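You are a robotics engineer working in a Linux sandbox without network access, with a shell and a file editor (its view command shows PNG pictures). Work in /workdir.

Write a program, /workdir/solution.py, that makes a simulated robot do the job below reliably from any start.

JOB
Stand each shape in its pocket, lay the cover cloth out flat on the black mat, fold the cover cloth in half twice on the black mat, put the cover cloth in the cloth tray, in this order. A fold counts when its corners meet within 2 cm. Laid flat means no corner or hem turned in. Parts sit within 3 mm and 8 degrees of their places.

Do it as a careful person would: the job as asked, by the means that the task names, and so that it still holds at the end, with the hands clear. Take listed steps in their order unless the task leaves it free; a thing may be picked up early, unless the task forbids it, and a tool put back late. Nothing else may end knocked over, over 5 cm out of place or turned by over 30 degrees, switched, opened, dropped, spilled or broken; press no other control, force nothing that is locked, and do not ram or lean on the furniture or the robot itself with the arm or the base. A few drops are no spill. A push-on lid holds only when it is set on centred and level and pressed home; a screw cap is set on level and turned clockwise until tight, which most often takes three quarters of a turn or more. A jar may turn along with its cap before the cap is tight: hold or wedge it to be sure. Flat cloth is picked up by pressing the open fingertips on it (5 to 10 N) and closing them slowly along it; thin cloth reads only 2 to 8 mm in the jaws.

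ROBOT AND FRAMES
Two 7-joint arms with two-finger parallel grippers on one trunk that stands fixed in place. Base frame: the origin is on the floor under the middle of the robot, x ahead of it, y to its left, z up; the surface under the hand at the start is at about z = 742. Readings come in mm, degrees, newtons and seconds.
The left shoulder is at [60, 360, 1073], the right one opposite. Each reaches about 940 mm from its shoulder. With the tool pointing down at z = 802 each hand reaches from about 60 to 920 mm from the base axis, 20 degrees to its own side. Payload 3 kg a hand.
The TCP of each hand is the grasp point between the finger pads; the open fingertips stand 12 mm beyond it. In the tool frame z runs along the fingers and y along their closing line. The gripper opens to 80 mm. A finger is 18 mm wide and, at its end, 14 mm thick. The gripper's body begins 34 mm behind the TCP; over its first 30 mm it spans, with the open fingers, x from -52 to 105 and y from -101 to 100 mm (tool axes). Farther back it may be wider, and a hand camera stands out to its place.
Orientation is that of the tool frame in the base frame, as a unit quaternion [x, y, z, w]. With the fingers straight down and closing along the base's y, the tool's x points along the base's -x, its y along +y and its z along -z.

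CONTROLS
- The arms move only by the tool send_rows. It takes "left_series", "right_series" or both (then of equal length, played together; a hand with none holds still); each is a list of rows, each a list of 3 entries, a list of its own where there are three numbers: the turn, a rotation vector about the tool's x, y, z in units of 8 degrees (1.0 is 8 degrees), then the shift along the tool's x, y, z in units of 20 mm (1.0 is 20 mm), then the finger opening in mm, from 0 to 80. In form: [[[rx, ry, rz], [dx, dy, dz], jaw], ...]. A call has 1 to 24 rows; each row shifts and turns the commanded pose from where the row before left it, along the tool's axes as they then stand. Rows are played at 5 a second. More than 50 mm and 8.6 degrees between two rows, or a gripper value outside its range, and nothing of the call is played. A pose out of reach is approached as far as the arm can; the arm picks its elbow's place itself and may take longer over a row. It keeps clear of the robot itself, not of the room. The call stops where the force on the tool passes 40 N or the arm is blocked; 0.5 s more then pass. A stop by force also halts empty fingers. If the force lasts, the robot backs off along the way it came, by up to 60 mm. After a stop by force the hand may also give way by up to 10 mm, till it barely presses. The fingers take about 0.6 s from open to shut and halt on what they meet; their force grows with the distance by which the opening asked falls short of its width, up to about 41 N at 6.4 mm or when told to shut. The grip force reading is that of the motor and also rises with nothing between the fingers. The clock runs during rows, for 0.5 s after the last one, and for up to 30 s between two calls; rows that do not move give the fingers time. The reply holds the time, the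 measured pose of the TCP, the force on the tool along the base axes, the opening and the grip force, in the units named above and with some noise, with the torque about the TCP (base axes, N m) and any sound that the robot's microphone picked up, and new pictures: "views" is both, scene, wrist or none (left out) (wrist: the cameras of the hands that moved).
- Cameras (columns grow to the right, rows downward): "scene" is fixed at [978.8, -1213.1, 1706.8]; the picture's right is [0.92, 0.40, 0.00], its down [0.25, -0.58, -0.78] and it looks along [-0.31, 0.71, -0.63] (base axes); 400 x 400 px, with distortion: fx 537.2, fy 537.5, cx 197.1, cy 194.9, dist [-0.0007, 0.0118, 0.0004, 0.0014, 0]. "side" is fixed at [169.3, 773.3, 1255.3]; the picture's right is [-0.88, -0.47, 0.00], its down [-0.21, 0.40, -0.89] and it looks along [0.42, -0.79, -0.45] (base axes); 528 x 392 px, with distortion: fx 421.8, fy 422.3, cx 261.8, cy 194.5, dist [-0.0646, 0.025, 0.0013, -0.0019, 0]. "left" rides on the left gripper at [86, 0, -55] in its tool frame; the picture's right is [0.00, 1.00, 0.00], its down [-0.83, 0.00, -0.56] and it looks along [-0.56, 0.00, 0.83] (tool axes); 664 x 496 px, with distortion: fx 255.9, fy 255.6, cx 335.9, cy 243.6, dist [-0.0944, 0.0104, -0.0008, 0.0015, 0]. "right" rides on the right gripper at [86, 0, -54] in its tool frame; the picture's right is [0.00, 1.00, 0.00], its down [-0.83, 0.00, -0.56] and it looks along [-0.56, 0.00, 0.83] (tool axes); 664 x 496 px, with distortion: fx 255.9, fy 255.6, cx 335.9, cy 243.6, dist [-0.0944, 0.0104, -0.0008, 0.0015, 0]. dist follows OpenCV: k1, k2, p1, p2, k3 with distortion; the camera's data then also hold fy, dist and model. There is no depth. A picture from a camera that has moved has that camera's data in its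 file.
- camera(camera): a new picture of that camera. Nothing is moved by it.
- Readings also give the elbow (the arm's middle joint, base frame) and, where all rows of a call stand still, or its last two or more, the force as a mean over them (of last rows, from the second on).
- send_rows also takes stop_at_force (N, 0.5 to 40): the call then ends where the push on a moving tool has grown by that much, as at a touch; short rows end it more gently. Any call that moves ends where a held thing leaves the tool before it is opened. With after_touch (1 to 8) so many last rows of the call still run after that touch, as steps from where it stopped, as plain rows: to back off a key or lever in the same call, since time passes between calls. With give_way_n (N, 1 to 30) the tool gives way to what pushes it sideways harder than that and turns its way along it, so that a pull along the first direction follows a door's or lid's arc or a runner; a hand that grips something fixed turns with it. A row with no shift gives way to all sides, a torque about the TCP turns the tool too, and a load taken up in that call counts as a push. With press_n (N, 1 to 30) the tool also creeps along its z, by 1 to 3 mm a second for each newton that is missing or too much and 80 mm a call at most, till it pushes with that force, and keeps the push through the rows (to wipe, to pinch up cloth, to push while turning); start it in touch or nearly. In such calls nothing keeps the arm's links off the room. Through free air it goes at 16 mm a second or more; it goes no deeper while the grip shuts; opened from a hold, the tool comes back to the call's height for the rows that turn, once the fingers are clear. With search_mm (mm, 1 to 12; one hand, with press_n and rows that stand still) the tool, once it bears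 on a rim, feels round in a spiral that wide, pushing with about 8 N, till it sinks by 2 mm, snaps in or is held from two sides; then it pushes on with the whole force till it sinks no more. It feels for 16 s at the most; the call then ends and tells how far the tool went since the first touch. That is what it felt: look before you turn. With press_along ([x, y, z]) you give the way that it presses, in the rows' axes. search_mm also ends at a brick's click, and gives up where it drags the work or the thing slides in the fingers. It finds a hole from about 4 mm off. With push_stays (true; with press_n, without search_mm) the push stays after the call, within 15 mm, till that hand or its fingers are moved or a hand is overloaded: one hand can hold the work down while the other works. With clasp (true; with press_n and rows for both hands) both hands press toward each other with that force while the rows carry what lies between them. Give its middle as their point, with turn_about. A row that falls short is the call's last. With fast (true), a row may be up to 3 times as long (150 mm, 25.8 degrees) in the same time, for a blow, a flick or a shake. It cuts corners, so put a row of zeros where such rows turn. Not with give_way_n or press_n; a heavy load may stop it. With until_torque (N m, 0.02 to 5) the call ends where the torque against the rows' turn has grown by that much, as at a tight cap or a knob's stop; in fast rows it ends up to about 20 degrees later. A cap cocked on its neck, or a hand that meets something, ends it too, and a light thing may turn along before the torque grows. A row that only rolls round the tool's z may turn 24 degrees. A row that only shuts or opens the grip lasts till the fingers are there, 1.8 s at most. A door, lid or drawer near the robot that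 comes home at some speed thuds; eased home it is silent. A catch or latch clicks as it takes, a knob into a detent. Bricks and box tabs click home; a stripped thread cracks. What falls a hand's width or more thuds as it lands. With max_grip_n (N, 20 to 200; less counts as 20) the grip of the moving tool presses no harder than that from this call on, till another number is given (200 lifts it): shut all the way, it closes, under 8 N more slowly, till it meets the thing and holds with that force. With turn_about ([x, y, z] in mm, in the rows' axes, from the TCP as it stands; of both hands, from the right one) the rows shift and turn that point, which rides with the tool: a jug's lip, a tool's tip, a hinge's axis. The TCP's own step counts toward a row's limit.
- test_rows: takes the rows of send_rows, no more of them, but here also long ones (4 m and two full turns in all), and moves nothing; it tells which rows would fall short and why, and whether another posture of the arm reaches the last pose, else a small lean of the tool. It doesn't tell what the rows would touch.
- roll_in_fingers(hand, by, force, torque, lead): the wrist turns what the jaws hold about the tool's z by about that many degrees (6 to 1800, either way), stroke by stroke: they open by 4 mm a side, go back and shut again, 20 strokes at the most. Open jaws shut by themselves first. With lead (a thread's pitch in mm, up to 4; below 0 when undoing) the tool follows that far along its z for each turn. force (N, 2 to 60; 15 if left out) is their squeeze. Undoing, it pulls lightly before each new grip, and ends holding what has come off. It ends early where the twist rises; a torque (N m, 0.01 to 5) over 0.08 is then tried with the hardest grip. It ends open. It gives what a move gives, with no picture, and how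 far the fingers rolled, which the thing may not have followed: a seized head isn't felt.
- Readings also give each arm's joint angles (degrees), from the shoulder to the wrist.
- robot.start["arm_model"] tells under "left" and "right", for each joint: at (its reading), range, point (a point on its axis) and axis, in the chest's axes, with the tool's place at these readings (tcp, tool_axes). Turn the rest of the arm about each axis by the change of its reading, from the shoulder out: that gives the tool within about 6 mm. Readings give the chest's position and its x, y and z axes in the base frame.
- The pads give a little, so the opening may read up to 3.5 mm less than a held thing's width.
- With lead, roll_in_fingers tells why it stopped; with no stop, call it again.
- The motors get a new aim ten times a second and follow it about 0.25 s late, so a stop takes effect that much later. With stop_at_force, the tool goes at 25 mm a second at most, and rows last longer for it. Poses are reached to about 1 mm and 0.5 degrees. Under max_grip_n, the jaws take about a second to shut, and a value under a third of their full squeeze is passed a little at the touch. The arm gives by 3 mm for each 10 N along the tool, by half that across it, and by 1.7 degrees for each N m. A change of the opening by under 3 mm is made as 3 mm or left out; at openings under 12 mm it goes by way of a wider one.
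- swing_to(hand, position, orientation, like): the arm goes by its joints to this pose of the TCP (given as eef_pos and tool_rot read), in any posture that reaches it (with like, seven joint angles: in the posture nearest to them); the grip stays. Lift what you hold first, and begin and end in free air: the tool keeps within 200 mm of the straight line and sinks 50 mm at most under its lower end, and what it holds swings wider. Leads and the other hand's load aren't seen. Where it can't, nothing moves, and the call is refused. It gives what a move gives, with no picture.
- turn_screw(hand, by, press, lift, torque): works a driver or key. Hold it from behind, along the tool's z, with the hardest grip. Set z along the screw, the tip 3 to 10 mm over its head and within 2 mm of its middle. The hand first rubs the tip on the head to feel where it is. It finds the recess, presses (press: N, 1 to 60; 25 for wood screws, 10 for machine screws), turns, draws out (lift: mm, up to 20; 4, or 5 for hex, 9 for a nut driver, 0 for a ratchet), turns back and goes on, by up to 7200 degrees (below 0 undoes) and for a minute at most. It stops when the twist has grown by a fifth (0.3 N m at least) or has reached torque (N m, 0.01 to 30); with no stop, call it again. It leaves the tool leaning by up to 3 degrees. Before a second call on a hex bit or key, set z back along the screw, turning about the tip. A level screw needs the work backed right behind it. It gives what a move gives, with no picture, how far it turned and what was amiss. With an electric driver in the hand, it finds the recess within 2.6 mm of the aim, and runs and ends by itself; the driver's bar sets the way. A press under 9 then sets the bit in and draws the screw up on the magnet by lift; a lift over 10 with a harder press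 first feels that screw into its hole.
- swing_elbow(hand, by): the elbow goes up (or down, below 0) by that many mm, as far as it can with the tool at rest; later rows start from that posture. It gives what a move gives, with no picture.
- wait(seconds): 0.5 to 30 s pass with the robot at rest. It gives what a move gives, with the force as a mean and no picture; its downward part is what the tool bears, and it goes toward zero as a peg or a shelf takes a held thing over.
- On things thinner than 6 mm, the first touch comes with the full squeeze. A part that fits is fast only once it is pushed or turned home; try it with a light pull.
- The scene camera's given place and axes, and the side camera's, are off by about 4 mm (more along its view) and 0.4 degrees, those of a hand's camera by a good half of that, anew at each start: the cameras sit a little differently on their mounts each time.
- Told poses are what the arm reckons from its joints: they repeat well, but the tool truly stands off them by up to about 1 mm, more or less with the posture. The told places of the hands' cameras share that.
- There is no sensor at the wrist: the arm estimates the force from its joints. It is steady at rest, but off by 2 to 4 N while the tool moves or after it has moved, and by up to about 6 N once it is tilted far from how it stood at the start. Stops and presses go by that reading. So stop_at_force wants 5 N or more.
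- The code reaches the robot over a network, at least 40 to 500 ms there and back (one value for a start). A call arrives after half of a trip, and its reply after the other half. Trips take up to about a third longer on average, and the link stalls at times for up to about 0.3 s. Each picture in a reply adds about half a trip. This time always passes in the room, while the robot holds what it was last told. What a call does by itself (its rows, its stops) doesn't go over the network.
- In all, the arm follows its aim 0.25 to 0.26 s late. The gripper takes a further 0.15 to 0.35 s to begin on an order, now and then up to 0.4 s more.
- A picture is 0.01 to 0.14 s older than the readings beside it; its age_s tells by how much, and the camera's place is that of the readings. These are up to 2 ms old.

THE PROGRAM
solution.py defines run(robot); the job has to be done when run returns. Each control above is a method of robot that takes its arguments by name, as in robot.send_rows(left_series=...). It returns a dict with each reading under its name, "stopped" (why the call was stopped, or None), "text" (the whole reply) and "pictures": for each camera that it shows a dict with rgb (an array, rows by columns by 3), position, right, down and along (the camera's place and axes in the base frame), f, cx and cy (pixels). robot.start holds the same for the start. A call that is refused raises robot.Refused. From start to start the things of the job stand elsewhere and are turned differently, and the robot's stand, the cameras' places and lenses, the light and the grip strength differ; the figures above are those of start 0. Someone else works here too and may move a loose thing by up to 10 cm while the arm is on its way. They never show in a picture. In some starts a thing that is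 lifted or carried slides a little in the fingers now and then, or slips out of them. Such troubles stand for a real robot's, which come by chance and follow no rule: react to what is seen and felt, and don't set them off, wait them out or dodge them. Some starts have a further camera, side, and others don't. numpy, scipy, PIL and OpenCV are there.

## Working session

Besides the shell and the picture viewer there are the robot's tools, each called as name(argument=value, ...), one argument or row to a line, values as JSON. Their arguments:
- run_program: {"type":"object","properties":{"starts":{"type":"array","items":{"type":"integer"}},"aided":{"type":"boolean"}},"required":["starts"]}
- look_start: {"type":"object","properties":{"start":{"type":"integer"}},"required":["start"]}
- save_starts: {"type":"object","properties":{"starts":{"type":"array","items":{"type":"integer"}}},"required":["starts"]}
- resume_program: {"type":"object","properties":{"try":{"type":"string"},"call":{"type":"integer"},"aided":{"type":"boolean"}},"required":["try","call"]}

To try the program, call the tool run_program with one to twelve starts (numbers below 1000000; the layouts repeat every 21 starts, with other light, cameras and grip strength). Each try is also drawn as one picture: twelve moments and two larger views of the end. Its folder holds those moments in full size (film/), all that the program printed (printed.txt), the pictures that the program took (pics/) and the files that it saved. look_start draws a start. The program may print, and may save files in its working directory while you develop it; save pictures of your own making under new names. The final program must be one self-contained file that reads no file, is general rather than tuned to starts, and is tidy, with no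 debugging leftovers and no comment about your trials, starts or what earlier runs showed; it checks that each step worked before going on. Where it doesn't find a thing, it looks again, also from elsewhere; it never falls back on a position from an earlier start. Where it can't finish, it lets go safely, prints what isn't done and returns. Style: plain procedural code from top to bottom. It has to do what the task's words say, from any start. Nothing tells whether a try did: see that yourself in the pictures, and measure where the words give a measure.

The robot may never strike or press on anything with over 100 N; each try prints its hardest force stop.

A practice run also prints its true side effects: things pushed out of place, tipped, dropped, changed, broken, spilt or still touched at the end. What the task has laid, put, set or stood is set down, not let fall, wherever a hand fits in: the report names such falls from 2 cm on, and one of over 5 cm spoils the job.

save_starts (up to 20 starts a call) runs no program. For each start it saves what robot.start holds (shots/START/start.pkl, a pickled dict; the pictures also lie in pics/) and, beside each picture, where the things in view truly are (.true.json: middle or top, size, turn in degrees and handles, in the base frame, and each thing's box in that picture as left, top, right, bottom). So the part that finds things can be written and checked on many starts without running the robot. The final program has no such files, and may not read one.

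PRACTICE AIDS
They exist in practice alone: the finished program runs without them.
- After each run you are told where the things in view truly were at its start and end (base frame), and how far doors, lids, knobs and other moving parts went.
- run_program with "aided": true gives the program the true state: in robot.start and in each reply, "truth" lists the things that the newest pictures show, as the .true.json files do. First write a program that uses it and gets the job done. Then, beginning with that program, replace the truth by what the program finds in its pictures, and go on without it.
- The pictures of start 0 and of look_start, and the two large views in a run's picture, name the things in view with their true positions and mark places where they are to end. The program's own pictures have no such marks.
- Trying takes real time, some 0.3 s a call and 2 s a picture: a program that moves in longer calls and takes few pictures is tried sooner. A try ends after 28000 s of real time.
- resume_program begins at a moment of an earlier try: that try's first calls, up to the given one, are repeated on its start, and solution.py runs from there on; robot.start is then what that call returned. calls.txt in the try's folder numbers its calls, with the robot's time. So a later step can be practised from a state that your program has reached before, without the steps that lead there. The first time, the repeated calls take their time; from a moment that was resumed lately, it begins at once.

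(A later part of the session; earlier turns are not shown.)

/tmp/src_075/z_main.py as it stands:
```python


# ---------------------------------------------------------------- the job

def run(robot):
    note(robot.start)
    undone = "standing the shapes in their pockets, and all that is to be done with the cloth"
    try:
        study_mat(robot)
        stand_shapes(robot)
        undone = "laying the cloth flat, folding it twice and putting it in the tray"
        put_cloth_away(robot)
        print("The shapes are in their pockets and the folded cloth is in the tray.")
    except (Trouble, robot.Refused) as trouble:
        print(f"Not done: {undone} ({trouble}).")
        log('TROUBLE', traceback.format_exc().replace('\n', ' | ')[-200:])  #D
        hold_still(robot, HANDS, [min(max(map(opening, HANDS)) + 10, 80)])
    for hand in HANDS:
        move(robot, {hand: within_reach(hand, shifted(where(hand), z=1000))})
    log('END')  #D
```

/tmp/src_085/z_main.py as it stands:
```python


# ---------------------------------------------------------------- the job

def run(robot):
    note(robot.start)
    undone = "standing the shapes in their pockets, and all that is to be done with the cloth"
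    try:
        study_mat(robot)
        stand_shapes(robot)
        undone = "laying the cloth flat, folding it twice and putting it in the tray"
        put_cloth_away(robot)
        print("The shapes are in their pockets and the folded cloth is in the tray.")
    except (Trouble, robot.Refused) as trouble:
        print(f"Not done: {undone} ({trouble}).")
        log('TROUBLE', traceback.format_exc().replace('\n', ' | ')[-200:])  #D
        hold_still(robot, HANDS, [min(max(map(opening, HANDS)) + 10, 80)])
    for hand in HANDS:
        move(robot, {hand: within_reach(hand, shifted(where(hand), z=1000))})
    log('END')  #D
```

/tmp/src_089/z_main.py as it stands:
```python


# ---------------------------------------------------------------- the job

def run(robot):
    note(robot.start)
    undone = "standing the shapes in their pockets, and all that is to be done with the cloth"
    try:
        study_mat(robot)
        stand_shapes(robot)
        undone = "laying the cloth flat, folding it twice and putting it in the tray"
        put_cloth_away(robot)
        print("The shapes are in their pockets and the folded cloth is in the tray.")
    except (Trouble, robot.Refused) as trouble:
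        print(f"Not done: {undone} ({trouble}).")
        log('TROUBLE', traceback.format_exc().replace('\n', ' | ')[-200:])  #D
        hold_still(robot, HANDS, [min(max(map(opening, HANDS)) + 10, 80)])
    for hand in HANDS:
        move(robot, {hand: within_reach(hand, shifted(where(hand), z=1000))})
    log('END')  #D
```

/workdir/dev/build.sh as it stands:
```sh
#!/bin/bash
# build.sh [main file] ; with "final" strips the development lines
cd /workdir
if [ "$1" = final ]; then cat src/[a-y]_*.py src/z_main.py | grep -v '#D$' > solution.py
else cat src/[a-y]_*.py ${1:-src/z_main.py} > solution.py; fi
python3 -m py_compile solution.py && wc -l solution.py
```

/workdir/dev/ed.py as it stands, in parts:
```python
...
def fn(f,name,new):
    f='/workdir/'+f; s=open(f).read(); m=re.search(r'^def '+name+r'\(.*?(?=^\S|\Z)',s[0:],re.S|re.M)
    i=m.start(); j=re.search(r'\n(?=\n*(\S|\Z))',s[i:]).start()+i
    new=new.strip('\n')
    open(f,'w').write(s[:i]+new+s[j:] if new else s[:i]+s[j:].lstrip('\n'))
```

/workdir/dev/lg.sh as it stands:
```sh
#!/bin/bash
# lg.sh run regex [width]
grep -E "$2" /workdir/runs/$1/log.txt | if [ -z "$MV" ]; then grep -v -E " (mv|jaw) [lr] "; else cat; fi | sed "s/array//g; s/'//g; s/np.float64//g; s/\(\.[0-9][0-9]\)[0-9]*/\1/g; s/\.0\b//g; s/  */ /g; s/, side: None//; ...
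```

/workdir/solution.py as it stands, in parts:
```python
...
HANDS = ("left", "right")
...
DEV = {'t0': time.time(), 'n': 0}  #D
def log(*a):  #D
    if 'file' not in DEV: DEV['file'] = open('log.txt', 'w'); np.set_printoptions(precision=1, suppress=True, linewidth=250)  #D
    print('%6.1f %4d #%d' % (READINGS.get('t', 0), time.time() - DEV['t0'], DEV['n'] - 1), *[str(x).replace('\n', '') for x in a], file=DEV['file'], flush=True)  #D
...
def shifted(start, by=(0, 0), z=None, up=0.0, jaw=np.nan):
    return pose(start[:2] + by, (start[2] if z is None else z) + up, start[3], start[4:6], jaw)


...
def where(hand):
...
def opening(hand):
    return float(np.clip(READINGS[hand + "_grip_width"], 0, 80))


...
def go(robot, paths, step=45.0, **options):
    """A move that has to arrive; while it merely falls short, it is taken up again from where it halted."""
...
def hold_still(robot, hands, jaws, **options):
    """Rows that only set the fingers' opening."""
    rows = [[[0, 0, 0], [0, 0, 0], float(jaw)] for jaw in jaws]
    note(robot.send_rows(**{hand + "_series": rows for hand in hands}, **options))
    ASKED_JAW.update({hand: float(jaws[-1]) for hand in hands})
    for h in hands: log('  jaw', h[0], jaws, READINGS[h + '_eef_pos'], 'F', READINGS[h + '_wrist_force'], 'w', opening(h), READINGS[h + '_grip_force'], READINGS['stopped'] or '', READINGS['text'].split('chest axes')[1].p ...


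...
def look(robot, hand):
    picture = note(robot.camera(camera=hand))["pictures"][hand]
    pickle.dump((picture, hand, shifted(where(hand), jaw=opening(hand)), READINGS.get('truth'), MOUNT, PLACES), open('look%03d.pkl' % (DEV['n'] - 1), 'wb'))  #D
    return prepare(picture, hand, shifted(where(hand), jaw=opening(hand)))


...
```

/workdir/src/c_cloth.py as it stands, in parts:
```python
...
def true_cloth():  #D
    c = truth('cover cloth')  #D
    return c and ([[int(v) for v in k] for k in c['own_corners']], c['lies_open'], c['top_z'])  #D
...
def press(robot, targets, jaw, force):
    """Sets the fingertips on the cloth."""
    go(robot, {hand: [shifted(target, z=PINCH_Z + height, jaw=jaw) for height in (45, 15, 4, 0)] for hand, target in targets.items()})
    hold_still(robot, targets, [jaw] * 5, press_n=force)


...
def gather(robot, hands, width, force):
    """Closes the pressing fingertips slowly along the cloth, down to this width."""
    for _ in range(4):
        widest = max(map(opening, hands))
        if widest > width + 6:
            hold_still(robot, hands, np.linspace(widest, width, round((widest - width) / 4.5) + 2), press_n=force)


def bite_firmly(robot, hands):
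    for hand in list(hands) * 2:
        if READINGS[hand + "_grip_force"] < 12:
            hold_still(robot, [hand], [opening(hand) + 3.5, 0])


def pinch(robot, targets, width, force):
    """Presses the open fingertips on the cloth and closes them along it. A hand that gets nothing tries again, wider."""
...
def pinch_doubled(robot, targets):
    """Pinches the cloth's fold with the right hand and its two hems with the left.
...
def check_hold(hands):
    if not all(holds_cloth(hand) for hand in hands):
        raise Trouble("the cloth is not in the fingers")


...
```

```bash
cd /workdir && sed -n 370,725p src/b_shapes.py; cat dev/full.sh dev/sm.sh dev/ss.sh dev/f2.sh; nproc
```

```text
    spare = spare_reach("left", shifted(target, z=CARRY_Z))
    if twist > 145 or not 5 < spare < 507:
        return -np.inf
    obstacles = obstacles_for(name)
    if gap_between(obstacles[0], target[:2] + CIRCLE) < 0:
        del obstacles[0]
    parts = [rectangle(10, 8) + [0, side * (width / 2 + 8)] for side in (-1, 1)]
    if target[4:6] @ toward(target[3]) > 5:
        parts.append(rectangle(45, 60) - [75, 0])
    room = min([gap_between(placed(part, target[[0, 1, 3]]), outline) for part in parts for outline in obstacles] + [12])
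    return room - twist / 60 - norm(target[4:6]) / 4 - max(0, spare - 482) / 2


def grip_merit(name, place, grip):
    return hand_merit(name, grip_pose(name, place, TABLE_Z, grip), grip_span(name, grip[0])[0])


def like_grips(name, grip):
    """The grips that hold the shape just as the given one does."""
    return [(grip[0] + turn, *grip[1:]) for turn in range(0, 360, SHAPES[name]["period"])]


def plan_transfer(name, goal=None):
    """The merit of the best way to move a standing shape, with its grips at the start and at the goal."""
    plans = []
    for like in itertools.product(SHAPES[name]["grips"], (90, -90), (0, 25)):
        first, take = max((grip_merit(name, PLACES[name]["place"], grip), grip) for grip in like_grips(name, like))
        second, leave = first, None
        if goal is not None and like[2] == 0:
            second, leave = max((grip_merit(name, goal, grip), grip) for grip in like_grips(name, like))
        elif like[2] and spare_reach("left", pose(PLACES[name]["place"], CARRY_Z)) < 482:
            continue
        plans.append((min(first, second + 3) + 0.2 * (first + second), take, leave))
    return max(plans, key=lambda plan: plan[0])


def holds_shape(name, grip):
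    return -5 < opening("left") - grip_span(name, grip[0])[0] < 3


def look_closely(robot, name, target):
    """Reads a shape's place anew from above the given pose. Tells whether it still rests as it was thought to."""
    before = PLACES[name]
    travel(robot, "left", shifted(target, z=CARRY_Z + max(before["foot"] - BOARD_TOP, 0), jaw=target[6]))
    shape = find_shape(look(robot, "left"), name)
    log('CLOSE', name, shape, true_shape(name))  #D
    if not shape:
        raise Trouble(f"the {name} is not where it was seen")
    period = SHAPES[name]["period"] if shape["side"] is None else 180
    shape["place"][2] = before["place"][2] + wrap(shape["place"][2] - before["place"][2], period)
    PLACES[name] = shape
    return norm(shape["place"] - before["place"]) < 15 and all(shape[key] == before[key] for key in ("side", "seated"))


def close_at(robot, target):
    go(robot, {"left": shifted(target, z=max(815, target[2] + 25), jaw=target[6])})
    go(robot, {"left": target}, step=10, stop_at_force=12)
    hold_still(robot, ["left"], [0])
    if opening("left") < 12:
        raise Trouble("the fingers closed on nothing")


def check_carried(name):
    if opening("left") < 12:
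        raise Trouble(f"the {name} has left the fingers")


def let_go(robot):
    hold_still(robot, ["left"], [min(opening("left") + 8, 80)] * 2)
    go(robot, {"left": shifted(where("left"), z=CARRY_Z)})


def lower_shape(robot, name, target):
    """Lowers the held shape till it meets what it is to rest on, and lets go."""
    travel(robot, "left", shifted(target, z=CARRY_Z))
    check_carried(name)
    go(robot, {"left": shifted(target, up=28)}, step=25)
    move(robot, {"left": shifted(target, up=-10)}, step=5, stop_at_force=8)
    check_carried(name)
    let_go(robot)


def set_down(robot, name, target):
    lower_shape(robot, name, target)
    look_closely(robot, name, pose(target, CARRY_Z, target[3]))


def seat_shape(robot, name, grip):
    """Carries the held shape to its pocket and lowers it to the pocket's floor, feeling for the way in if need be."""
    travel(robot, "left", shifted(grip_pose(name, pocket_place(name, PLACES["board"]), POCKET_FLOOR, grip), z=CARRY_Z))
    if not holds_shape(name, grip):
        raise Trouble(f"the {name} is not rightly in the fingers")
    target = grip_pose(name, pocket_place(name, track_board(look(robot, "left"))), POCKET_FLOOR, grip)
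    over_rim = shifted(target, up=BOARD_TOP - POCKET_FLOOR + 16)
    go(robot, {"left": [shifted(target, z=CARRY_Z - 5), over_rim]})
    move(robot, {"left": [shifted(over_rim, up=-4), shifted(target, up=-4)]}, step=5, stop_at_force=7)
    log('SEAT', name, (where('left') - target)[:6], true_shape(name))  #D
    check_carried(name)
    if where("left")[2] > target[2] + 3:
        hold_still(robot, ["left"], [0] * 3, press_n=8, search_mm=4)
        log('SEARCHED', name, (where('left') - target)[:6])  #D
    if where("left")[2] > target[2] + 9:
        raise Trouble(f"the {name} does not go into its pocket")


def centre_shape(robot, name, grip):
    """Checks from above that a shape stands in its pocket, and sets it right if it stands askew there."""
    for _ in range(2):
        picture = look(robot, "left")
        pocket = pocket_place(name, track_board(picture))
        shape = find_shape(picture, name)
        if not (shape and shape["seated"]):
            raise Trouble(f"the {name} is not seen in its pocket")
        PLACES[name] = shape
        miss = shape["place"] - pocket
        miss[2] = 0 if is_round(name) else wrap(miss[2], SHAPES[name]["period"])
        log('CENTRE', name, miss, '%.2f' % shape['misfit'], 'true', true_miss(name))  #D
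        if norm(miss[:2]) < 1.8 and abs(miss[2]) < 4.5:
            break
        close_at(robot, grip_pose(name, pocket + miss, POCKET_FLOOR, grip))
        target = grip_pose(name, pocket, POCKET_FLOOR, grip)
        move(robot, {"left": [shifted(where("left"), up=2), shifted(target, up=2), target]}, stop_at_force=10)
        let_go(robot)
    CENTRED.add(name)


def transfer_shape(robot, name, keep_out=()):
    """Moves a standing shape into its pocket; or aside, if it stands in the given areas or too near the shoulder."""
    merit, take, leave = plan_transfer(name, None if keep_out else pocket_place(name, PLACES["board"]))
    log('TRANSFER', name, merit, take, leave)  #D
    TAKEN.append(name)
    if merit == -np.inf:
        raise Trouble(f"the {name} is out of reach")
    jaw = grip_span(name, take[0])[0] + float(np.clip(grip_merit(name, PLACES[name]["place"], take) + 3, 8, 14))
    if not look_closely(robot, name, grip_pose(name, PLACES[name]["place"], TABLE_Z, take, jaw)):
        return
    CENTRED.discard(name)
    start = grip_pose(name, PLACES[name]["place"], PLACES[name]["foot"], take)
    close_at(robot, start)
    if leave:
        try:
            seat_shape(robot, name, leave)
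            let_go(robot)
            centre_shape(robot, name, leave)
            return
        except Trouble:
            if ASKED_JAW["left"] > 0 or opening("left") < 12:
                raise
    spot = free_spot(name, keep_out=keep_out)
    yaw = np.clip(start[3], easy_yaw("left", spot) - 110, easy_yaw("left", spot) + 110)
    set_down(robot, name, tilted_pose(spot, TABLE_Z + SHAPES[name]["height"] - GRIP_DEPTH, yaw, take[2]))
    if leave:
        raise Trouble(f"the {name} had to be put down again")


def fallen_grip(name, turn, tilt):
    """A grip on a fallen shape: across the end that is to be its top if the camera is down, else in the middle."""
    shape = PLACES[name]
    length, width, height = np.ptp(body(name, shape["side"]), axis=0)
    yaw = shape["place"][2] + turn
    spot = shape["place"][:2] - toward(yaw) * (length / 2 - GRIP_DEPTH) * (tilt < 0)
    return tilted_pose(spot, shape["foot"] + max(height / 2, 17 + abs(tilt) / 10), yaw, tilt, (length if turn % 180 else width) + 14)


def tipping_yaw(name, spot):
    """The heading along which a shape should lie at this spot, so that the hand has room to tip it upright."""
    return max(range(-135, 91, 45), key=lambda yaw: hand_merit(name, tilted_pose(spot, CARRY_Z, yaw, -20), 44))


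def regrip_triangle(robot, start):
    """Lays the triangle, held by its ends, across the top of the thin cylinder, and takes it there by its lower edges.

    On the table the fingers only get at its sloping sides, which slip.
    """
    perch = PLACES["thin cylinder"]
    spot, top = footprint("thin cylinder").mean(0), perch["foot"] + SHAPES["thin cylinder"]["height"]
    yaw = tipping_yaw("triangle", spot)
    lower_shape(robot, "triangle", tilted_pose(spot, start[2] - PLACES["triangle"]["foot"] + top, wrap(yaw + 135, 180) - 45, 0))
    grip = tilted_pose(spot - 14 * toward(yaw), top + 7, yaw, -20, 48)
    travel(robot, "left", shifted(grip, z=CARRY_Z, jaw=48))
    close_at(robot, grip)


def raise_shape(robot, name, keep_out=()):
    """Tips a fallen shape upright. Without room for that, or if it is only in the way, it is laid down elsewhere."""
    turns = (90, 270) if name == "triangle" else (0, 90, 180, 270)
    options = [(turn, tilt) for turn in turns for tilt in (0, 25, -20) if tilt >= 0 or not (keep_out or turn % 180)]
    grips = [fallen_grip(name, *option) for option in options]
    merits = [hand_merit(name, grip, grip[6] - 14) + 12 * (tilt < 0) for grip, (_, tilt) in zip(grips, options)]
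    turn, tilt = options[int(np.argmax(merits + TAKEN.count(name) * np.random.rand(len(merits))))]
    log('RAISE', name, turn, tilt, np.array(merits))  #D
    TAKEN.append(name)
    if max(merits) == -np.inf:
        raise Trouble(f"the {name} is out of reach")
    if not look_closely(robot, name, fallen_grip(name, turn, tilt)):
        return
    start = fallen_grip(name, turn, tilt)
    close_at(robot, start)
    spot = free_spot(name, 40 if keep_out else 110, keep_out)
    perched = name == "triangle" and tilt == 0 and not keep_out and stands("thin cylinder")
    if perched:
        regrip_triangle(robot, start)
    if perched or tilt < 0:
        set_down(robot, name, tilted_pose(spot, TABLE_Z + SHAPES[name]["height"] - GRIP_DEPTH, -70, 57))
    else:
        yaw = wrap(tipping_yaw(name, spot) + turn + 20, 180) - 20
        set_down(robot, name, tilted_pose(spot, start[2] - PLACES[name]["foot"] + TABLE_Z, yaw, tilt))


def move_aside(robot, name, area):
    if stands(name):
        transfer_shape(robot, name, [area])
    else:
        raise_shape(robot, name, [area])


def pocket_distance(name, board):
    return norm(pocket_place(name, board)[:2] - shoulder("left")[:2])


def seated_grip(name, boards):
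    """The merit of the best grip on a shape in its pocket, for all these places of the board, and that grip."""
    likes = itertools.product(SHAPES[name]["grips"], (90, -90), [0])
    return max((min(grip_merit(name, pocket_place(name, board), grip) for board in boards), grip)
               for like in likes for grip in like_grips(name, like))


def hover_over_pocket(robot, name, grip):
    target = grip_pose(name, pocket_place(name, PLACES["board"]), POCKET_FLOOR, grip)
    travel(robot, "left", shifted(target, z=CARRY_Z, jaw=grip_span(name, grip[0])[0] + 9))


def drag_board(robot, goal):
    """Slides the board to a place, holding it by a shape that already stands in it."""
    board = PLACES["board"]
    goal = np.append(goal[:2], board[2] + wrap(goal[2] - board[2]))
    way = heading(goal - board)
    handles = []
    for name in seated_shapes():
        ahead, aside = placed(pocket_place(name, board)[:2] - board[:2], (0, 0, -way))
        merit, grip = seated_grip(name, (board, (board + goal) / 2, goal))
        slack = 30 - ahead / 5 if is_round(name) else 5 * (name in ("oval", "hexagon"))
        handles.append((merit - abs(aside) / 15 - slack, name, grip))
    merit, name, grip = max(handles, default=(-np.inf, None, None))
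    log('DRAG', board, goal, merit, name, grip)  #D
    if merit == -np.inf:
        raise Trouble("the board cannot be got hold of")
    hover_over_pocket(robot, name, grip)
    start = grip_pose(name, pocket_place(name, track_board(look(robot, "left"))), POCKET_FLOOR, grip)
    close_at(robot, shifted(start, z=BOARD_TOP + 21))
    CENTRED.discard(name)
    end = grip_pose(name, pocket_place(name, goal), POCKET_FLOOR, grip)
    move(robot, {"left": shifted(end, z=where("left")[2])}, step=8, stop_at_force=20)
    PLACES["board"] = goal + (where("left") - end)[[0, 1, 3]]
    let_go(robot)
    board, share = locate_board(look(robot, "left"))
    log('BOARD dragged', board, share, truth('shape board').get('centre'), truth('shape board').get('yaw'))  #D
    if share < 0.45 or norm((board - PLACES["board"])[:2]) > 40:
        PLACES["board unsure"] = True
        raise Trouble("the board is not where it was dragged")
    PLACES["board"] = board
    centre_shape(robot, name, grip)


def mat_overlap(outline):
    return max(0.0, 8 - gap_between(outline, mat_outline()))


def bring_board_nearer(robot, names):
    """One step toward having these shapes' pockets within reach: clears the board's way, or drags it.

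    A board that belongs partly on the mat is not taken far to the side, since it would not slide back up onto it.
    """
    board, home = PLACES["board"], PLACES["board home"]
    most_y = home[1] + (25 if mat_overlap(placed(BOARD, home)) else 60)
    plans = []
    for shift in itertools.product(range(-260, 1, 10), range(-60, 51, 10), (-15, 0, 15)):
        goal = board + shift
        if goal[1] <= max(most_y, board[1]) and max(pocket_distance(name, goal) for name in names) < UPRIGHT_REACH - 15:
            swept = hull(np.vstack([placed(BOARD, board), placed(BOARD, goal)]))
            in_way = [name for name in loose_shapes() if gap_between(footprint(name), swept) < 14]
            cost = norm(shift) + abs(shift[2]) + 30 * len(in_way)
            plans.append((cost + 10 * (mat_overlap(swept) + mat_overlap(placed(BOARD, goal))), shift, in_way, swept))
    if not plans:
        raise Trouble("the board is out of reach")
    _, shift, in_way, swept = min(plans, key=lambda plan: plan[0])
    if in_way:
        move_aside(robot, max(in_way, key=lambda name: (stands(name), plan_transfer(name)[0])), swept)
    else:
        drag_board(robot, board + shift)


def settle_board(robot):
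    """Leaves the board close to where it belongs, and as far off the mat as that allows."""
    home = PLACES["board home"]
    shifts = itertools.product(range(-36, 37, 6), range(-36, 37, 6), range(-18, 19, 6))
    goal = min((home + shift for shift in shifts if norm(shift[:2]) <= 37),
               key=lambda place: mat_overlap(placed(BOARD, place)) + norm(place - home) / 8)
    for within, slack in ((44, 12), (44, 15), (45, 20), (47, np.inf)):
        board = PLACES["board"]
        if (norm((board - home)[:2]) < within and abs(wrap(board[2] - home[2])) < 24
                and mat_overlap(placed(BOARD, board)) < mat_overlap(placed(BOARD, goal)) + slack):
            return
        drag_board(robot, goal)
    raise Trouble("the board is not back in its place")


def next_shape_step(robot):
    """Does the most pressing thing for the shapes in sight. Tells whether there was anything to do."""
    board = PLACES["board"]
    fallen = sorted((name for name in loose_shapes() if not stands(name)), key=TAKEN.count)
    on_top = [name for name in loose_shapes()
              if gap_between(footprint(name), placed(BOARD, board)) < -3 or PLACES[name]["foot"] > BOARD_TOP]
    waiting = [name for name in SHAPES if PLACES[name] and name not in fallen + list(CENTRED & set(seated_shapes()))]
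    near = [name for name in waiting if pocket_distance(name, board) < UPRIGHT_REACH]
    unchecked = [name for name in near if PLACES[name]["seated"]]
    if on_top:
        name = max(on_top, key=lambda name: PLACES[name]["foot"] - 5 * TAKEN.count(name))
        move_aside(robot, name, placed(BOARD, board))
    elif unchecked:
        _, grip = seated_grip(unchecked[0], [board])
        hover_over_pocket(robot, unchecked[0], grip)
        centre_shape(robot, unchecked[0], grip)
    elif near:
        merits = [plan_transfer(name, pocket_place(name, board))[0] - SHAPES[name]["height"] / 4 - 2 * TAKEN.count(name)
                  for name in near]
        transfer_shape(robot, near[int(np.argmax(merits))])
    elif fallen:
        raise_shape(robot, fallen[0])
    elif waiting:
        bring_board_nearer(robot, waiting)
    return bool(fallen or waiting)


def stand_shapes(robot):
    """Goes on until a fresh survey shows every shape in its pocket."""
    for _ in range(16):
        try:
            survey(robot)
            if len(CENTRED & set(seated_shapes())) == len(SHAPES):
                settle_board(robot)
                log('SHAPES DONE', [true_miss(n) for n in SHAPES])  #D
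                return
            for _ in range(20):
                if len(TAKEN) > 45 or not next_shape_step(robot):
                    break
        except Trouble as trouble:
            print("Looking again:", trouble)
            log('TROUBLE', trouble)  #D
            if ASKED_JAW.get("left") == 0 and opening("left") > 12:
                move(robot, {"left": shifted(where("left"), z=TABLE_Z)}, step=10, stop_at_force=8)
                let_go(robot)
    raise Trouble("not all shapes are in their pockets with the board in its place")
#!/bin/bash
# full.sh LIMIT [DEV settings]
cd /workdir
cat src/z_main.py > dev/m_full.py
cat >> dev/m_full.py <<PY
DEV.update(limit=$1, $2)
run0 = run
def run(robot):
    try: run0(robot)
    except TimeoutError: print('cut short by the development time limit')
PY
dev/build.sh dev/m_full.py
#!/bin/bash
for r in /workdir/runs/$1*; do r=$(basename $r); echo $r; /workdir/dev/lg.sh $r "SHAPES DONE|FLAT|TROUBLE|TOWED|MEET|STRETCHED|INTRAY|passed its limit|left the tool|blocked|TRAIL|END" 400 | sed -E 's/^ *([0-9]+)[.0-9]* /\1 /; s/FLAT\? ([0-9]* ?)\[\[.*\]\]/F \1/; s/\.[0-9]+//g; s/(SHAPES DONE).*/\1/; s/(TOWED).*\]\],/\1/' | cut -c1-150 | awk '/STRETCHED/{printf " S%s", $5; next} {printf "\n%s", $0}' | tail -${2:-40}; echo; done
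#!/bin/bash
/workdir/dev/lg.sh $1 "RAISE|DROPPED|TROUBLE|CENTRE|stopped:.*(passed its|left the tool)|CLOSE|SEARCHED" 300 | sed -E 's/^ *[0-9.]* [0-9]* //; s/\{place: \(|\)|misfit: |foot: |seated: |stopped in row.*hand\): //g; s/, /,/g; s/(RAISE.*) \[.*/\1/; s/([0-9]{2})\.[0-9]*/\1/g; s/cylinder/c/' | cut -c1-130
#!/bin/bash
# f2.sh RUN : truth through each second fold
awk '/TOWED/{n++; if(n%2==0) on=1} on&&/VIEW|PINCHED|GATHERED|HANG|MEET|TROUBLE/{print} /MEET|TROUBLE/{on=0}' /workdir/runs/$1/log.txt | sed -E 's/^ *[0-9.]* *[0-9]* //; s/, /,/g; s/\.0\b//g' | cut -c1-130
2
```

```bash
cd /workdir && cat > /tmp/e1.py <<'EOF'
import sys; sys.path.insert(0,'dev')
from ed import *
fn('src/c_cloth.py','pinch_doubled','''def pinch_doubled(robot, targets):
    """Pinches the cloth's fold with the right hand and its two hems with the left.

    The hems are only gathered until both stand up as one ridge. The fingers then rise off them to close on it.
    """
    pinch(robot, {"right": targets["right"]}, 46, 9)
    press(robot, {"left": targets["left"]}, 58, 7)
    gather(robot, ["left"], 38, 7)
    if DEV.get('looks'): look(robot, 'left')  #D
    log('GATHERED', true_cloth())  #D
    low = shifted(where("left"), up=1.5)
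    go(robot, {"left": shifted(low, up=9)})
    hold_still(robot, ["left"], [28, 20, 16, 16])
    go(robot, {"left": low}, step=4)
    hold_still(robot, ["left"], [12, 0])
    bite_firmly(robot, ["left"])
    if DEV.get('looks'): look(robot, 'left')  #D
    log('PINCHED', [opening(h) for h in targets], true_cloth())  #D
    check_hold(HANDS)
''')
EOF
cat dev/ed.py; python3 /tmp/e1.py && grep -n "def pinch_doubled" -A26 src/c_cloth.py && dev/build.sh final && grep -nE "DEV|log\(|truth|true_|pickle|traceback|time\." solution.py | head; python3 -m pyflakes solution.py 2>&1 | head; cp -r src /tmp/src_091
```

```text
import re
def sub(f,a,b,n=1):
    f='/workdir/'+f; s=open(f).read(); assert s.count(a)>=1,('missing',a[:60]); assert n==0 or s.count(a)==n,(s.count(a),a[:60]); open(f,'w').write(s.replace(a,b))
def fn(f,name,new):
    f='/workdir/'+f; s=open(f).read(); m=re.search(r'^def '+name+r'\(.*?(?=^\S|\Z)',s[0:],re.S|re.M)
    i=m.start(); j=re.search(r'\n(?=\n*(\S|\Z))',s[i:]).start()+i
    new=new.strip('\n')
    open(f,'w').write(s[:i]+new+s[j:] if new else s[:i]+s[j:].lstrip('\n'))
257:def pinch_doubled(robot, targets):
258-    """Pinches the cloth's fold with the right hand and its two hems with the left.
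259-
260-    The hems are only gathered until both stand up as one ridge. The fingers then rise off them to close on it.
261-    """
262-    pinch(robot, {"right": targets["right"]}, 46, 9)
263-    press(robot, {"left": targets["left"]}, 58, 7)
264-    gather(robot, ["left"], 38, 7)
265-    if DEV.get('looks'): look(robot, 'left')  #D
266-    log('GATHERED', true_cloth())  #D
267-    low = shifted(where("left"), up=1.5)
268-    go(robot, {"left": shifted(low, up=9)})
269-    hold_still(robot, ["left"], [28, 20, 16, 16])
270-    go(robot, {"left": low}, step=4)
271-    hold_still(robot, ["left"], [12, 0])
272-    bite_firmly(robot, ["left"])
273-    if DEV.get('looks'): look(robot, 'left')  #D
274-    log('PINCHED', [opening(h) for h in targets], true_cloth())  #D
275-    check_hold(HANDS)
276-
277-
278-def holds_cloth(hand):
279-    return ASKED_JAW.get(hand) == 0 and 0.9 < opening(hand) < 18
280-
281-
282-def check_hold(hands):
283-    if not all(holds_cloth(hand) for hand in hands):
1737 solution.py
python3.13: No module named pyflakes
```

```bash
cd /workdir && cat > dev/unused.py <<'EOF'
import ast,re,builtins
s=open('/workdir/solution.py').read(); t=ast.parse(s)
names=[]
for n in t.body:
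    if isinstance(n,(ast.FunctionDef,ast.ClassDef)): names.append(n.name)
    elif isinstance(n,ast.Assign): names+= [x.id for x in n.targets if isinstance(x,ast.Name)]
    elif isinstance(n,(ast.Import,ast.ImportFrom)): names+=[a.asname or a.name for a in n.names]
used={x.id for x in ast.walk(t) if isinstance(x,ast.Name) and isinstance(x.ctx,ast.Load)}
print('unused',[n for n in names if n not in used])
for f in t.body:
    if isinstance(f,ast.FunctionDef):
        loc={a.arg for x in ast.walk(f) if isinstance(x,ast.arguments) for a in x.args+([x.kwarg] if x.kwarg else [])}|{x.id for x in ast.walk(f) if isinstance(x,ast.Name) and isinstance(x.ctx,ast.Store)}|{x.name for x in ast.walk(f) if isinstance(x,ast.ExceptHandler) and x.name}
        ld={x.id for x in ast.walk(f) if isinstance(x,ast.Name) and isinstance(x.ctx,ast.Load)}
        u=ld-loc-set(names)-set(dir(builtins))
        if u: print('undefined',f.name,u)
        if loc-ld-{'_'}: print('unused local',f.name,loc-ld-{'_'})
        if loc&set(names): print('shadows',f.name,loc&set(names))
print('longest',max(map(len,s.splitlines())))
EOF
python3 dev/unused.py; dev/full.sh 4500 "looks=1"
```

```text
unused ['run']
shadows read_blob {'pair'}
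unused local lies_flat {'corners'}
longest 135
1814 solution.py
```

run_program(
  starts=[109,116],
)

```text
start 109: the program ran to its end; ended at 1640 s after 941 calls; force stops 0; side effects: none; picture: runs/091_start109/film.png
truly, at the start (base frame, mm): shape board middle [776.0, 224.0, 751.0], turned -78.0 degrees; square prism middle [557.0, 443.0, 762.0], turned 117.0 degrees; thick cylinder middle [495.0, 468.0, 758.0], turned 71.0 degrees; hexagonal prism middle [462.0, 387.0, 761.0], turned 28.0 degrees; triangular prism middle [579.0, 207.0, 760.0], turned 153.0 degrees; thin cylinder middle [520.0, 244.0, 765.0], turned 76.0 degrees; flat slab middle [574.0, 278.0, 758.0], turned 119.0 degrees; diamond prism middle [653.0, 262.0, 760.0], turned 177.0 degrees; oval prism middle [528.0, 356.0, 759.0], turned -115.0 degrees; cover cloth middle [628.0, -87.0, 763.0], its own corners [[503.0, -56.0, 743.0], [588.0, -166.0, 743.0], [630.0, -120.0, 788.0], [655.0, 22.0, 743.0]], 25% lying open; black mat top [630.0, -70.0, 742.0], turned -90.0 degrees; cloth tray top [579.0, -492.0, 744.0], turned -82.0 degrees; cloth tray middle [579.0, -492.0, 757.0], turned -82.0 degrees
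truly, at the end (base frame, mm): shape board middle [777.0, 255.0, 751.0], turned -88.0 degrees; square prism middle [806.0, 350.0, 769.0], turned 91.0 degrees; thick cylinder middle [807.0, 286.0, 765.0], turned 33.0 degrees; hexagonal prism middle [808.0, 224.0, 768.0], turned -28.0 degrees; triangular prism middle [809.0, 157.0, 768.0], turned 151.0 degrees; thin cylinder middle [743.0, 347.0, 771.0], turned 64.0 degrees; flat slab middle [745.0, 285.0, 765.0], turned 92.0 degrees; diamond prism middle [747.0, 222.0, 767.0], turned -88.0 degrees; oval prism middle [750.0, 160.0, 767.0], turned -89.0 degrees; cover cloth middle [579.0, -491.0, 747.0], its own corners [[641.0, -382.0, 749.0], [637.0, -382.0, 747.0], [635.0, -382.0, 746.0], [643.0, -383.0, 745.0]], 26% lying open; black mat top [630.0, -70.0, 742.0], turned -90.0 degrees; cloth tray top [579.0, -492.0, 744.0], turned -82.0 degrees; cloth tray middle [579.0, -492.0, 757.0], turned -82.0 degrees
Looking again: the fingers closed on nothing
Looking again: the board is not where it was dragged
Looking again: the board is not where it was dragged
Starting over with the cloth: the fold is not neat
The shapes are in their pockets and the folded cloth is in the tray.

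start 116: the program ran to its end; ended at 1493 s after 815 calls; force stops 4, the hardest at 40 N; side effects: cover cloth is still touched; picture: runs/091_start116/film.png
truly, at the start (base frame, mm): shape board middle [661.0, 378.0, 750.0], turned 123.0 degrees; square prism middle [508.0, 264.0, 762.0], turned -105.0 degrees; thick cylinder middle [478.0, 520.0, 758.0], turned -24.0 degrees; hexagonal prism middle [382.0, 256.0, 761.0], turned -6.0 degrees; triangular prism middle [455.0, 399.0, 760.0], turned -85.0 degrees; thin cylinder middle [467.0, 311.0, 765.0], turned 6.0 degrees; flat slab middle [356.0, 460.0, 758.0], turned -174.0 degrees; diamond prism middle [401.0, 345.0, 760.0], turned -9.0 degrees; oval prism middle [395.0, 516.0, 759.0], turned -80.0 degrees; cover cloth middle [569.0, 25.0, 762.0], its own corners [[495.0, 122.0, 743.0], [507.0, -31.0, 744.0], [576.0, 17.0, 790.0], [635.0, 124.0, 743.0]], 25% lying open; black mat top [580.0, -20.0, 742.0], turned -90.0 degrees; cloth tray top [579.0, -415.0, 744.0], turned -96.0 degrees
truly, at the end (base frame, mm): shape board middle [658.0, 373.0, 750.0], turned 121.0 degrees; square prism middle [680.0, 277.0, 768.0], turned -148.0 degrees; thick cylinder middle [648.0, 331.0, 764.0], turned -58.0 degrees; hexagonal prism middle [616.0, 384.0, 767.0], turned 2.0 degrees; triangular prism middle [588.0, 434.0, 766.0], turned -120.0 degrees; thin cylinder middle [732.0, 309.0, 771.0], turned 20.0 degrees; flat slab middle [700.0, 362.0, 764.0], turned -58.0 degrees; diamond prism middle [668.0, 415.0, 766.0], turned -59.0 degrees; oval prism middle [637.0, 469.0, 765.0], turned -59.0 degrees; cover cloth middle [678.0, -72.0, 758.0], its own corners [[590.0, -267.0, 746.0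], [627.0, 36.0, 746.0], [669.0, 104.0, 743.0], [707.0, -131.0, 743.0]], 35% lying open; black mat top [580.0, -20.0, 742.0], turned -90.0 degrees; cloth tray top [618.0, -182.0, 747.0], turned -52.0 degrees; cloth tray middle [618.0, -183.0, 761.0], turned -52.0 degrees
Starting over with the cloth: the corners do not meet
Starting over with the cloth: the cloth does not lie neatly in the tray
Starting over with the cloth: a hand did not get to its place
Starting over with the cloth: a hand did not get to its place
cut short by the development time limit
```

```bash
cd /workdir; dev/sm.sh 091 60
```

```text
091_start109
77 93 #49 TROUBLE the fingers closed on nothing
213 282 #135 TROUBLE the board is not where it was dragged
282 382 #176 TROUBLE the board is not where it was dragged
297 398 #182 SHAPES DONE
305 410 #190 F  [231 145 205 138] 32 219 S232
345 521 #211 F  [318 364 196 362] 35 638 S355
384 648 #233 F  [327 356. 248 380] 18 747 S333
428 819 #255 F  [304 365 321 376] 6 829 S350
462 943 #276 FLAT? draw [289 368 291 373] 13 [119 5]
482 982 #289 FLAT? draw [375 369 375 369] 27 [2 2]
482 982 #289 F  [375 369 375 369] 27 983 S344
519 1078 #311 F  [328 363 323. 371] 20 851 S335
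554 1197 #333 F  [305 373. 321 370] 7 838 S349
590 1298 #354 FLAT? draw [290 366 289 373] 19 [120 2]
610 1334 #367 FLAT? draw [374 369 375 367] 23 [2 1]
610 1334 #367 F  [374 369 375 367] 23 982 S344
649 1447 #389 F  [328 362 322 372] 23 849 S335
684 1549 #409 F  [303 372. 322 373] 7 839 S345
714 1631 #429 FLAT? draw [287 366 290 373] 16 [122 1]
733 1662 #441 FLAT? draw [376. 369 373 367] 29 [2 0]
733 1662 #441 F  [376. 369 373 367] 29 981 S344
771 1755 #462 F  [328 363 321 368] 23 847 S334
809 1879 #484 F  [304 374. 321 371] 9 840 S347
845 2001 #506 FLAT? draw [286 366 291 375] 21 [121 0]
868 2036 #519 FLAT? draw [375 369 373 369. ] 27 [ 2 -0]
868 2036 #519 F  [375 369 373 369. ] 27 982 S347
905 2154 #541 F  [331 361 319. 368] 26 843 S337
945 2277 #563 FLAT? draw [268 369 288 372] 4 [132 -22]
966 2323 #575 FLAT? draw [374 369 374 370] 17 [2 1]
966 2323 #575 F  [374 369 374 370] 17 986 S331
1002 2430 #597 F  [304. 373 323 371] 7 835 S347
1039 2523 #619 FLAT? draw [287 369 290 373. ] 12 [121 3]
1059 2548 #631 FLAT? draw [374 371 374 369] 28 [3. 2.]
1059 2548 #631 F  [374 371 374 369] 28 983 S345
1099 2632 #653 F  [327 363 324 369. ] 19 849 S344
1137 2722 #675 FLAT? draw [272. 364 285 374] 4 [131 -21]
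1160 2748 #689 FLAT? draw [373 367 375 370] 16 [ 4 -0. ]
1160 2748 #689 F  [373 367 375 370] 16 985
1199 2837 #708 F 374  [186 376 184 372] 8
1215 2860 #714 TOWED [ 673 -111] {}
1224 2876 #719 TOWED [628 -37] {}
1230 2884 #725 F 187  [373. 184 375 186] 7
1283 3048 #752 F 187  [194 200 184 184] 17
1283 3048 #752 TROUBLE the fold is not neat
1303 3066 #766 F  [195 201. 184 184] 17 257 S144
1347 3181 #788 F  [339 223 329 290] 29 585 S327
1387 3287 #809 F  [333 367 337 366] 15 879 S338
1422 3383 #831 FLAT? draw [278 368 289 373] 8 [127 -14]
1443 3417 #844 FLAT? draw [374 367 374 370. ] 9 [2 0]
1443 3417 #844 F  [374 367 374 370. ] 9 984
1482 3543 #863 F 374  [185 379 187. 371] 11
1497 3585 #869 TOWED [ 672 -111] {}
1506 3614 #874 TOWED [627 -38] {}
1512 3625 #880 F 187  [378 186 373 184] 13
1569 3885 #907 F 187  [187 189 185 187. ] 6
1577 3895 #910 MEET 7 [476 57] [470 53] (0, [])
1600 3964 #923 F 187  [190 184 183 185] 8
1631 4113 #936 INTRAY {} 236
1637 4119 #939 MEET 3 [ 641 -383] [ 638 -381] (0, [])
1640 4122 #941 END
091_start116

225 306 #130 SHAPES DONE
235 321 #138 F  [278 218 159 128] 52 239 S298
275 456 #158 F  [263 202 195 406. ] 41 430 S440
329 631 #184 F  [201 208 334. 531] 56 513 S421
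370 808 #206 F  [335 66. 328 541] 31 501 S305
403 940 #226 F  [346 369 299 352] 13 830 S346
443 1064 #248 FLAT? draw [289. 371 288 368] 6 [122 8]
463 1102 #260 FLAT? draw [376 371 377 371] 9 [3. 1]
463 1102 #260 F  [376 371 377 371] 9 997
502 1236 #279 F 374  [189 382 188 374] 8
518 1274 #285 TOWED [621 -60] {}
527 1302 #290 TOWED [577 12] {}
533 1314 #296 F 187  [380 187 378 187] 6
585 1542 #323 F 187  [188 194 189 189] 10
592 1548 #326 MEET 18 [435 109] [419 99. ] (0, [])
592 1548 #326 TROUBLE the corners do not meet
610 1570 #339 F  [188 194 189 189] 10 258 S147
657 1733 #363 F  [203 288 229 201] 14 363 S388
700 1924 #385 F  [116. 260 221 408] 24 345 S351
743 2098 #407 F  [374 184 293 117] 24 316 S426
782 2261 #428 F  [164 335 285 407] 24 548 S337
813 2369 #448 F  [328 363. 307. 375] 25 830 S350
851 2481 #470 FLAT? draw [265 368 279 374] 24 [138 -27]
872 2510 #482 FLAT? draw [376 370 377 371] 19 [ 3. -5]
872 2510 #482 F  [376 370 377 371] 19 994 S348
913 2596 #505 F  [327 367 325 376] 12 864 S343
952 2702 #527 FLAT? draw [291 373. 278 377] 16 [127 17]
975 2730 #539 FLAT? draw [376 371 379 374] 16 [3 2]
975 2730 #539 F  [376 371 379 374] 16 1005 S348
1014 2810 #560 F  [327 376 327 377] 7 881 S349
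1054 2895 #582 FLAT? draw [292. 372 291. 379] 6 [120 -3]
1076 2922 #594 FLAT? draw [377 372 377 376] 8 [ 3 -3]
1076 2922 #594 F  [377 372 377 376] 8 1008
1115 3007 #613 F 374  [187 384. 191 373] 9
1131 3040 #619 TOWED [622 -61] {}
1140 3058 #624 TOWED [578 12] {}
1146 3067 #631 F 187  [381 190 375 186] 7
1195 3222 #658 F 187  [190 193 187 190. ] 10
1203 3230 #661 MEET 6 [421 107] [416 103] (0, [])
1226 3289 #674 F 187  [189 191 182 190] 4
1254 3404 #686 INTRAY {} 205
1254 3404 #686 TROUBLE the cloth does not lie neatly in the tray
1270 3417 #694 TRAIL right [ 660 -473 756. -32. 0. 0. nan]
1306 3626 #714 F  [107. 119 161 123] 17 109 S203
1350 3844 #735 F  [181 147. 261 169] 40 214
1355 3851 #737 stopped: stopped in row 4 (right hand): the force on the tool passed its limit at 40 N (the readings are from after the stop); th
1355 3851 #737 TROUBLE a hand did not get to its place
1373 3872 #749 F  [179. 153 265 165] 40 216 S324
1414 4102 #771 F  [115. 428 164 255] 39 233
1418 4109 #773 stopped: stopped in row 4 (right hand): the force on the tool passed its limit at 40 N (the readings are from after the stop); th
1418 4109 #773 TROUBLE a hand did not get to its place
1437 4139 #786 F  [131 408 114 281] 36 241 S216
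1476 4388 #808 F  [150 371 203 267] 31 334
```

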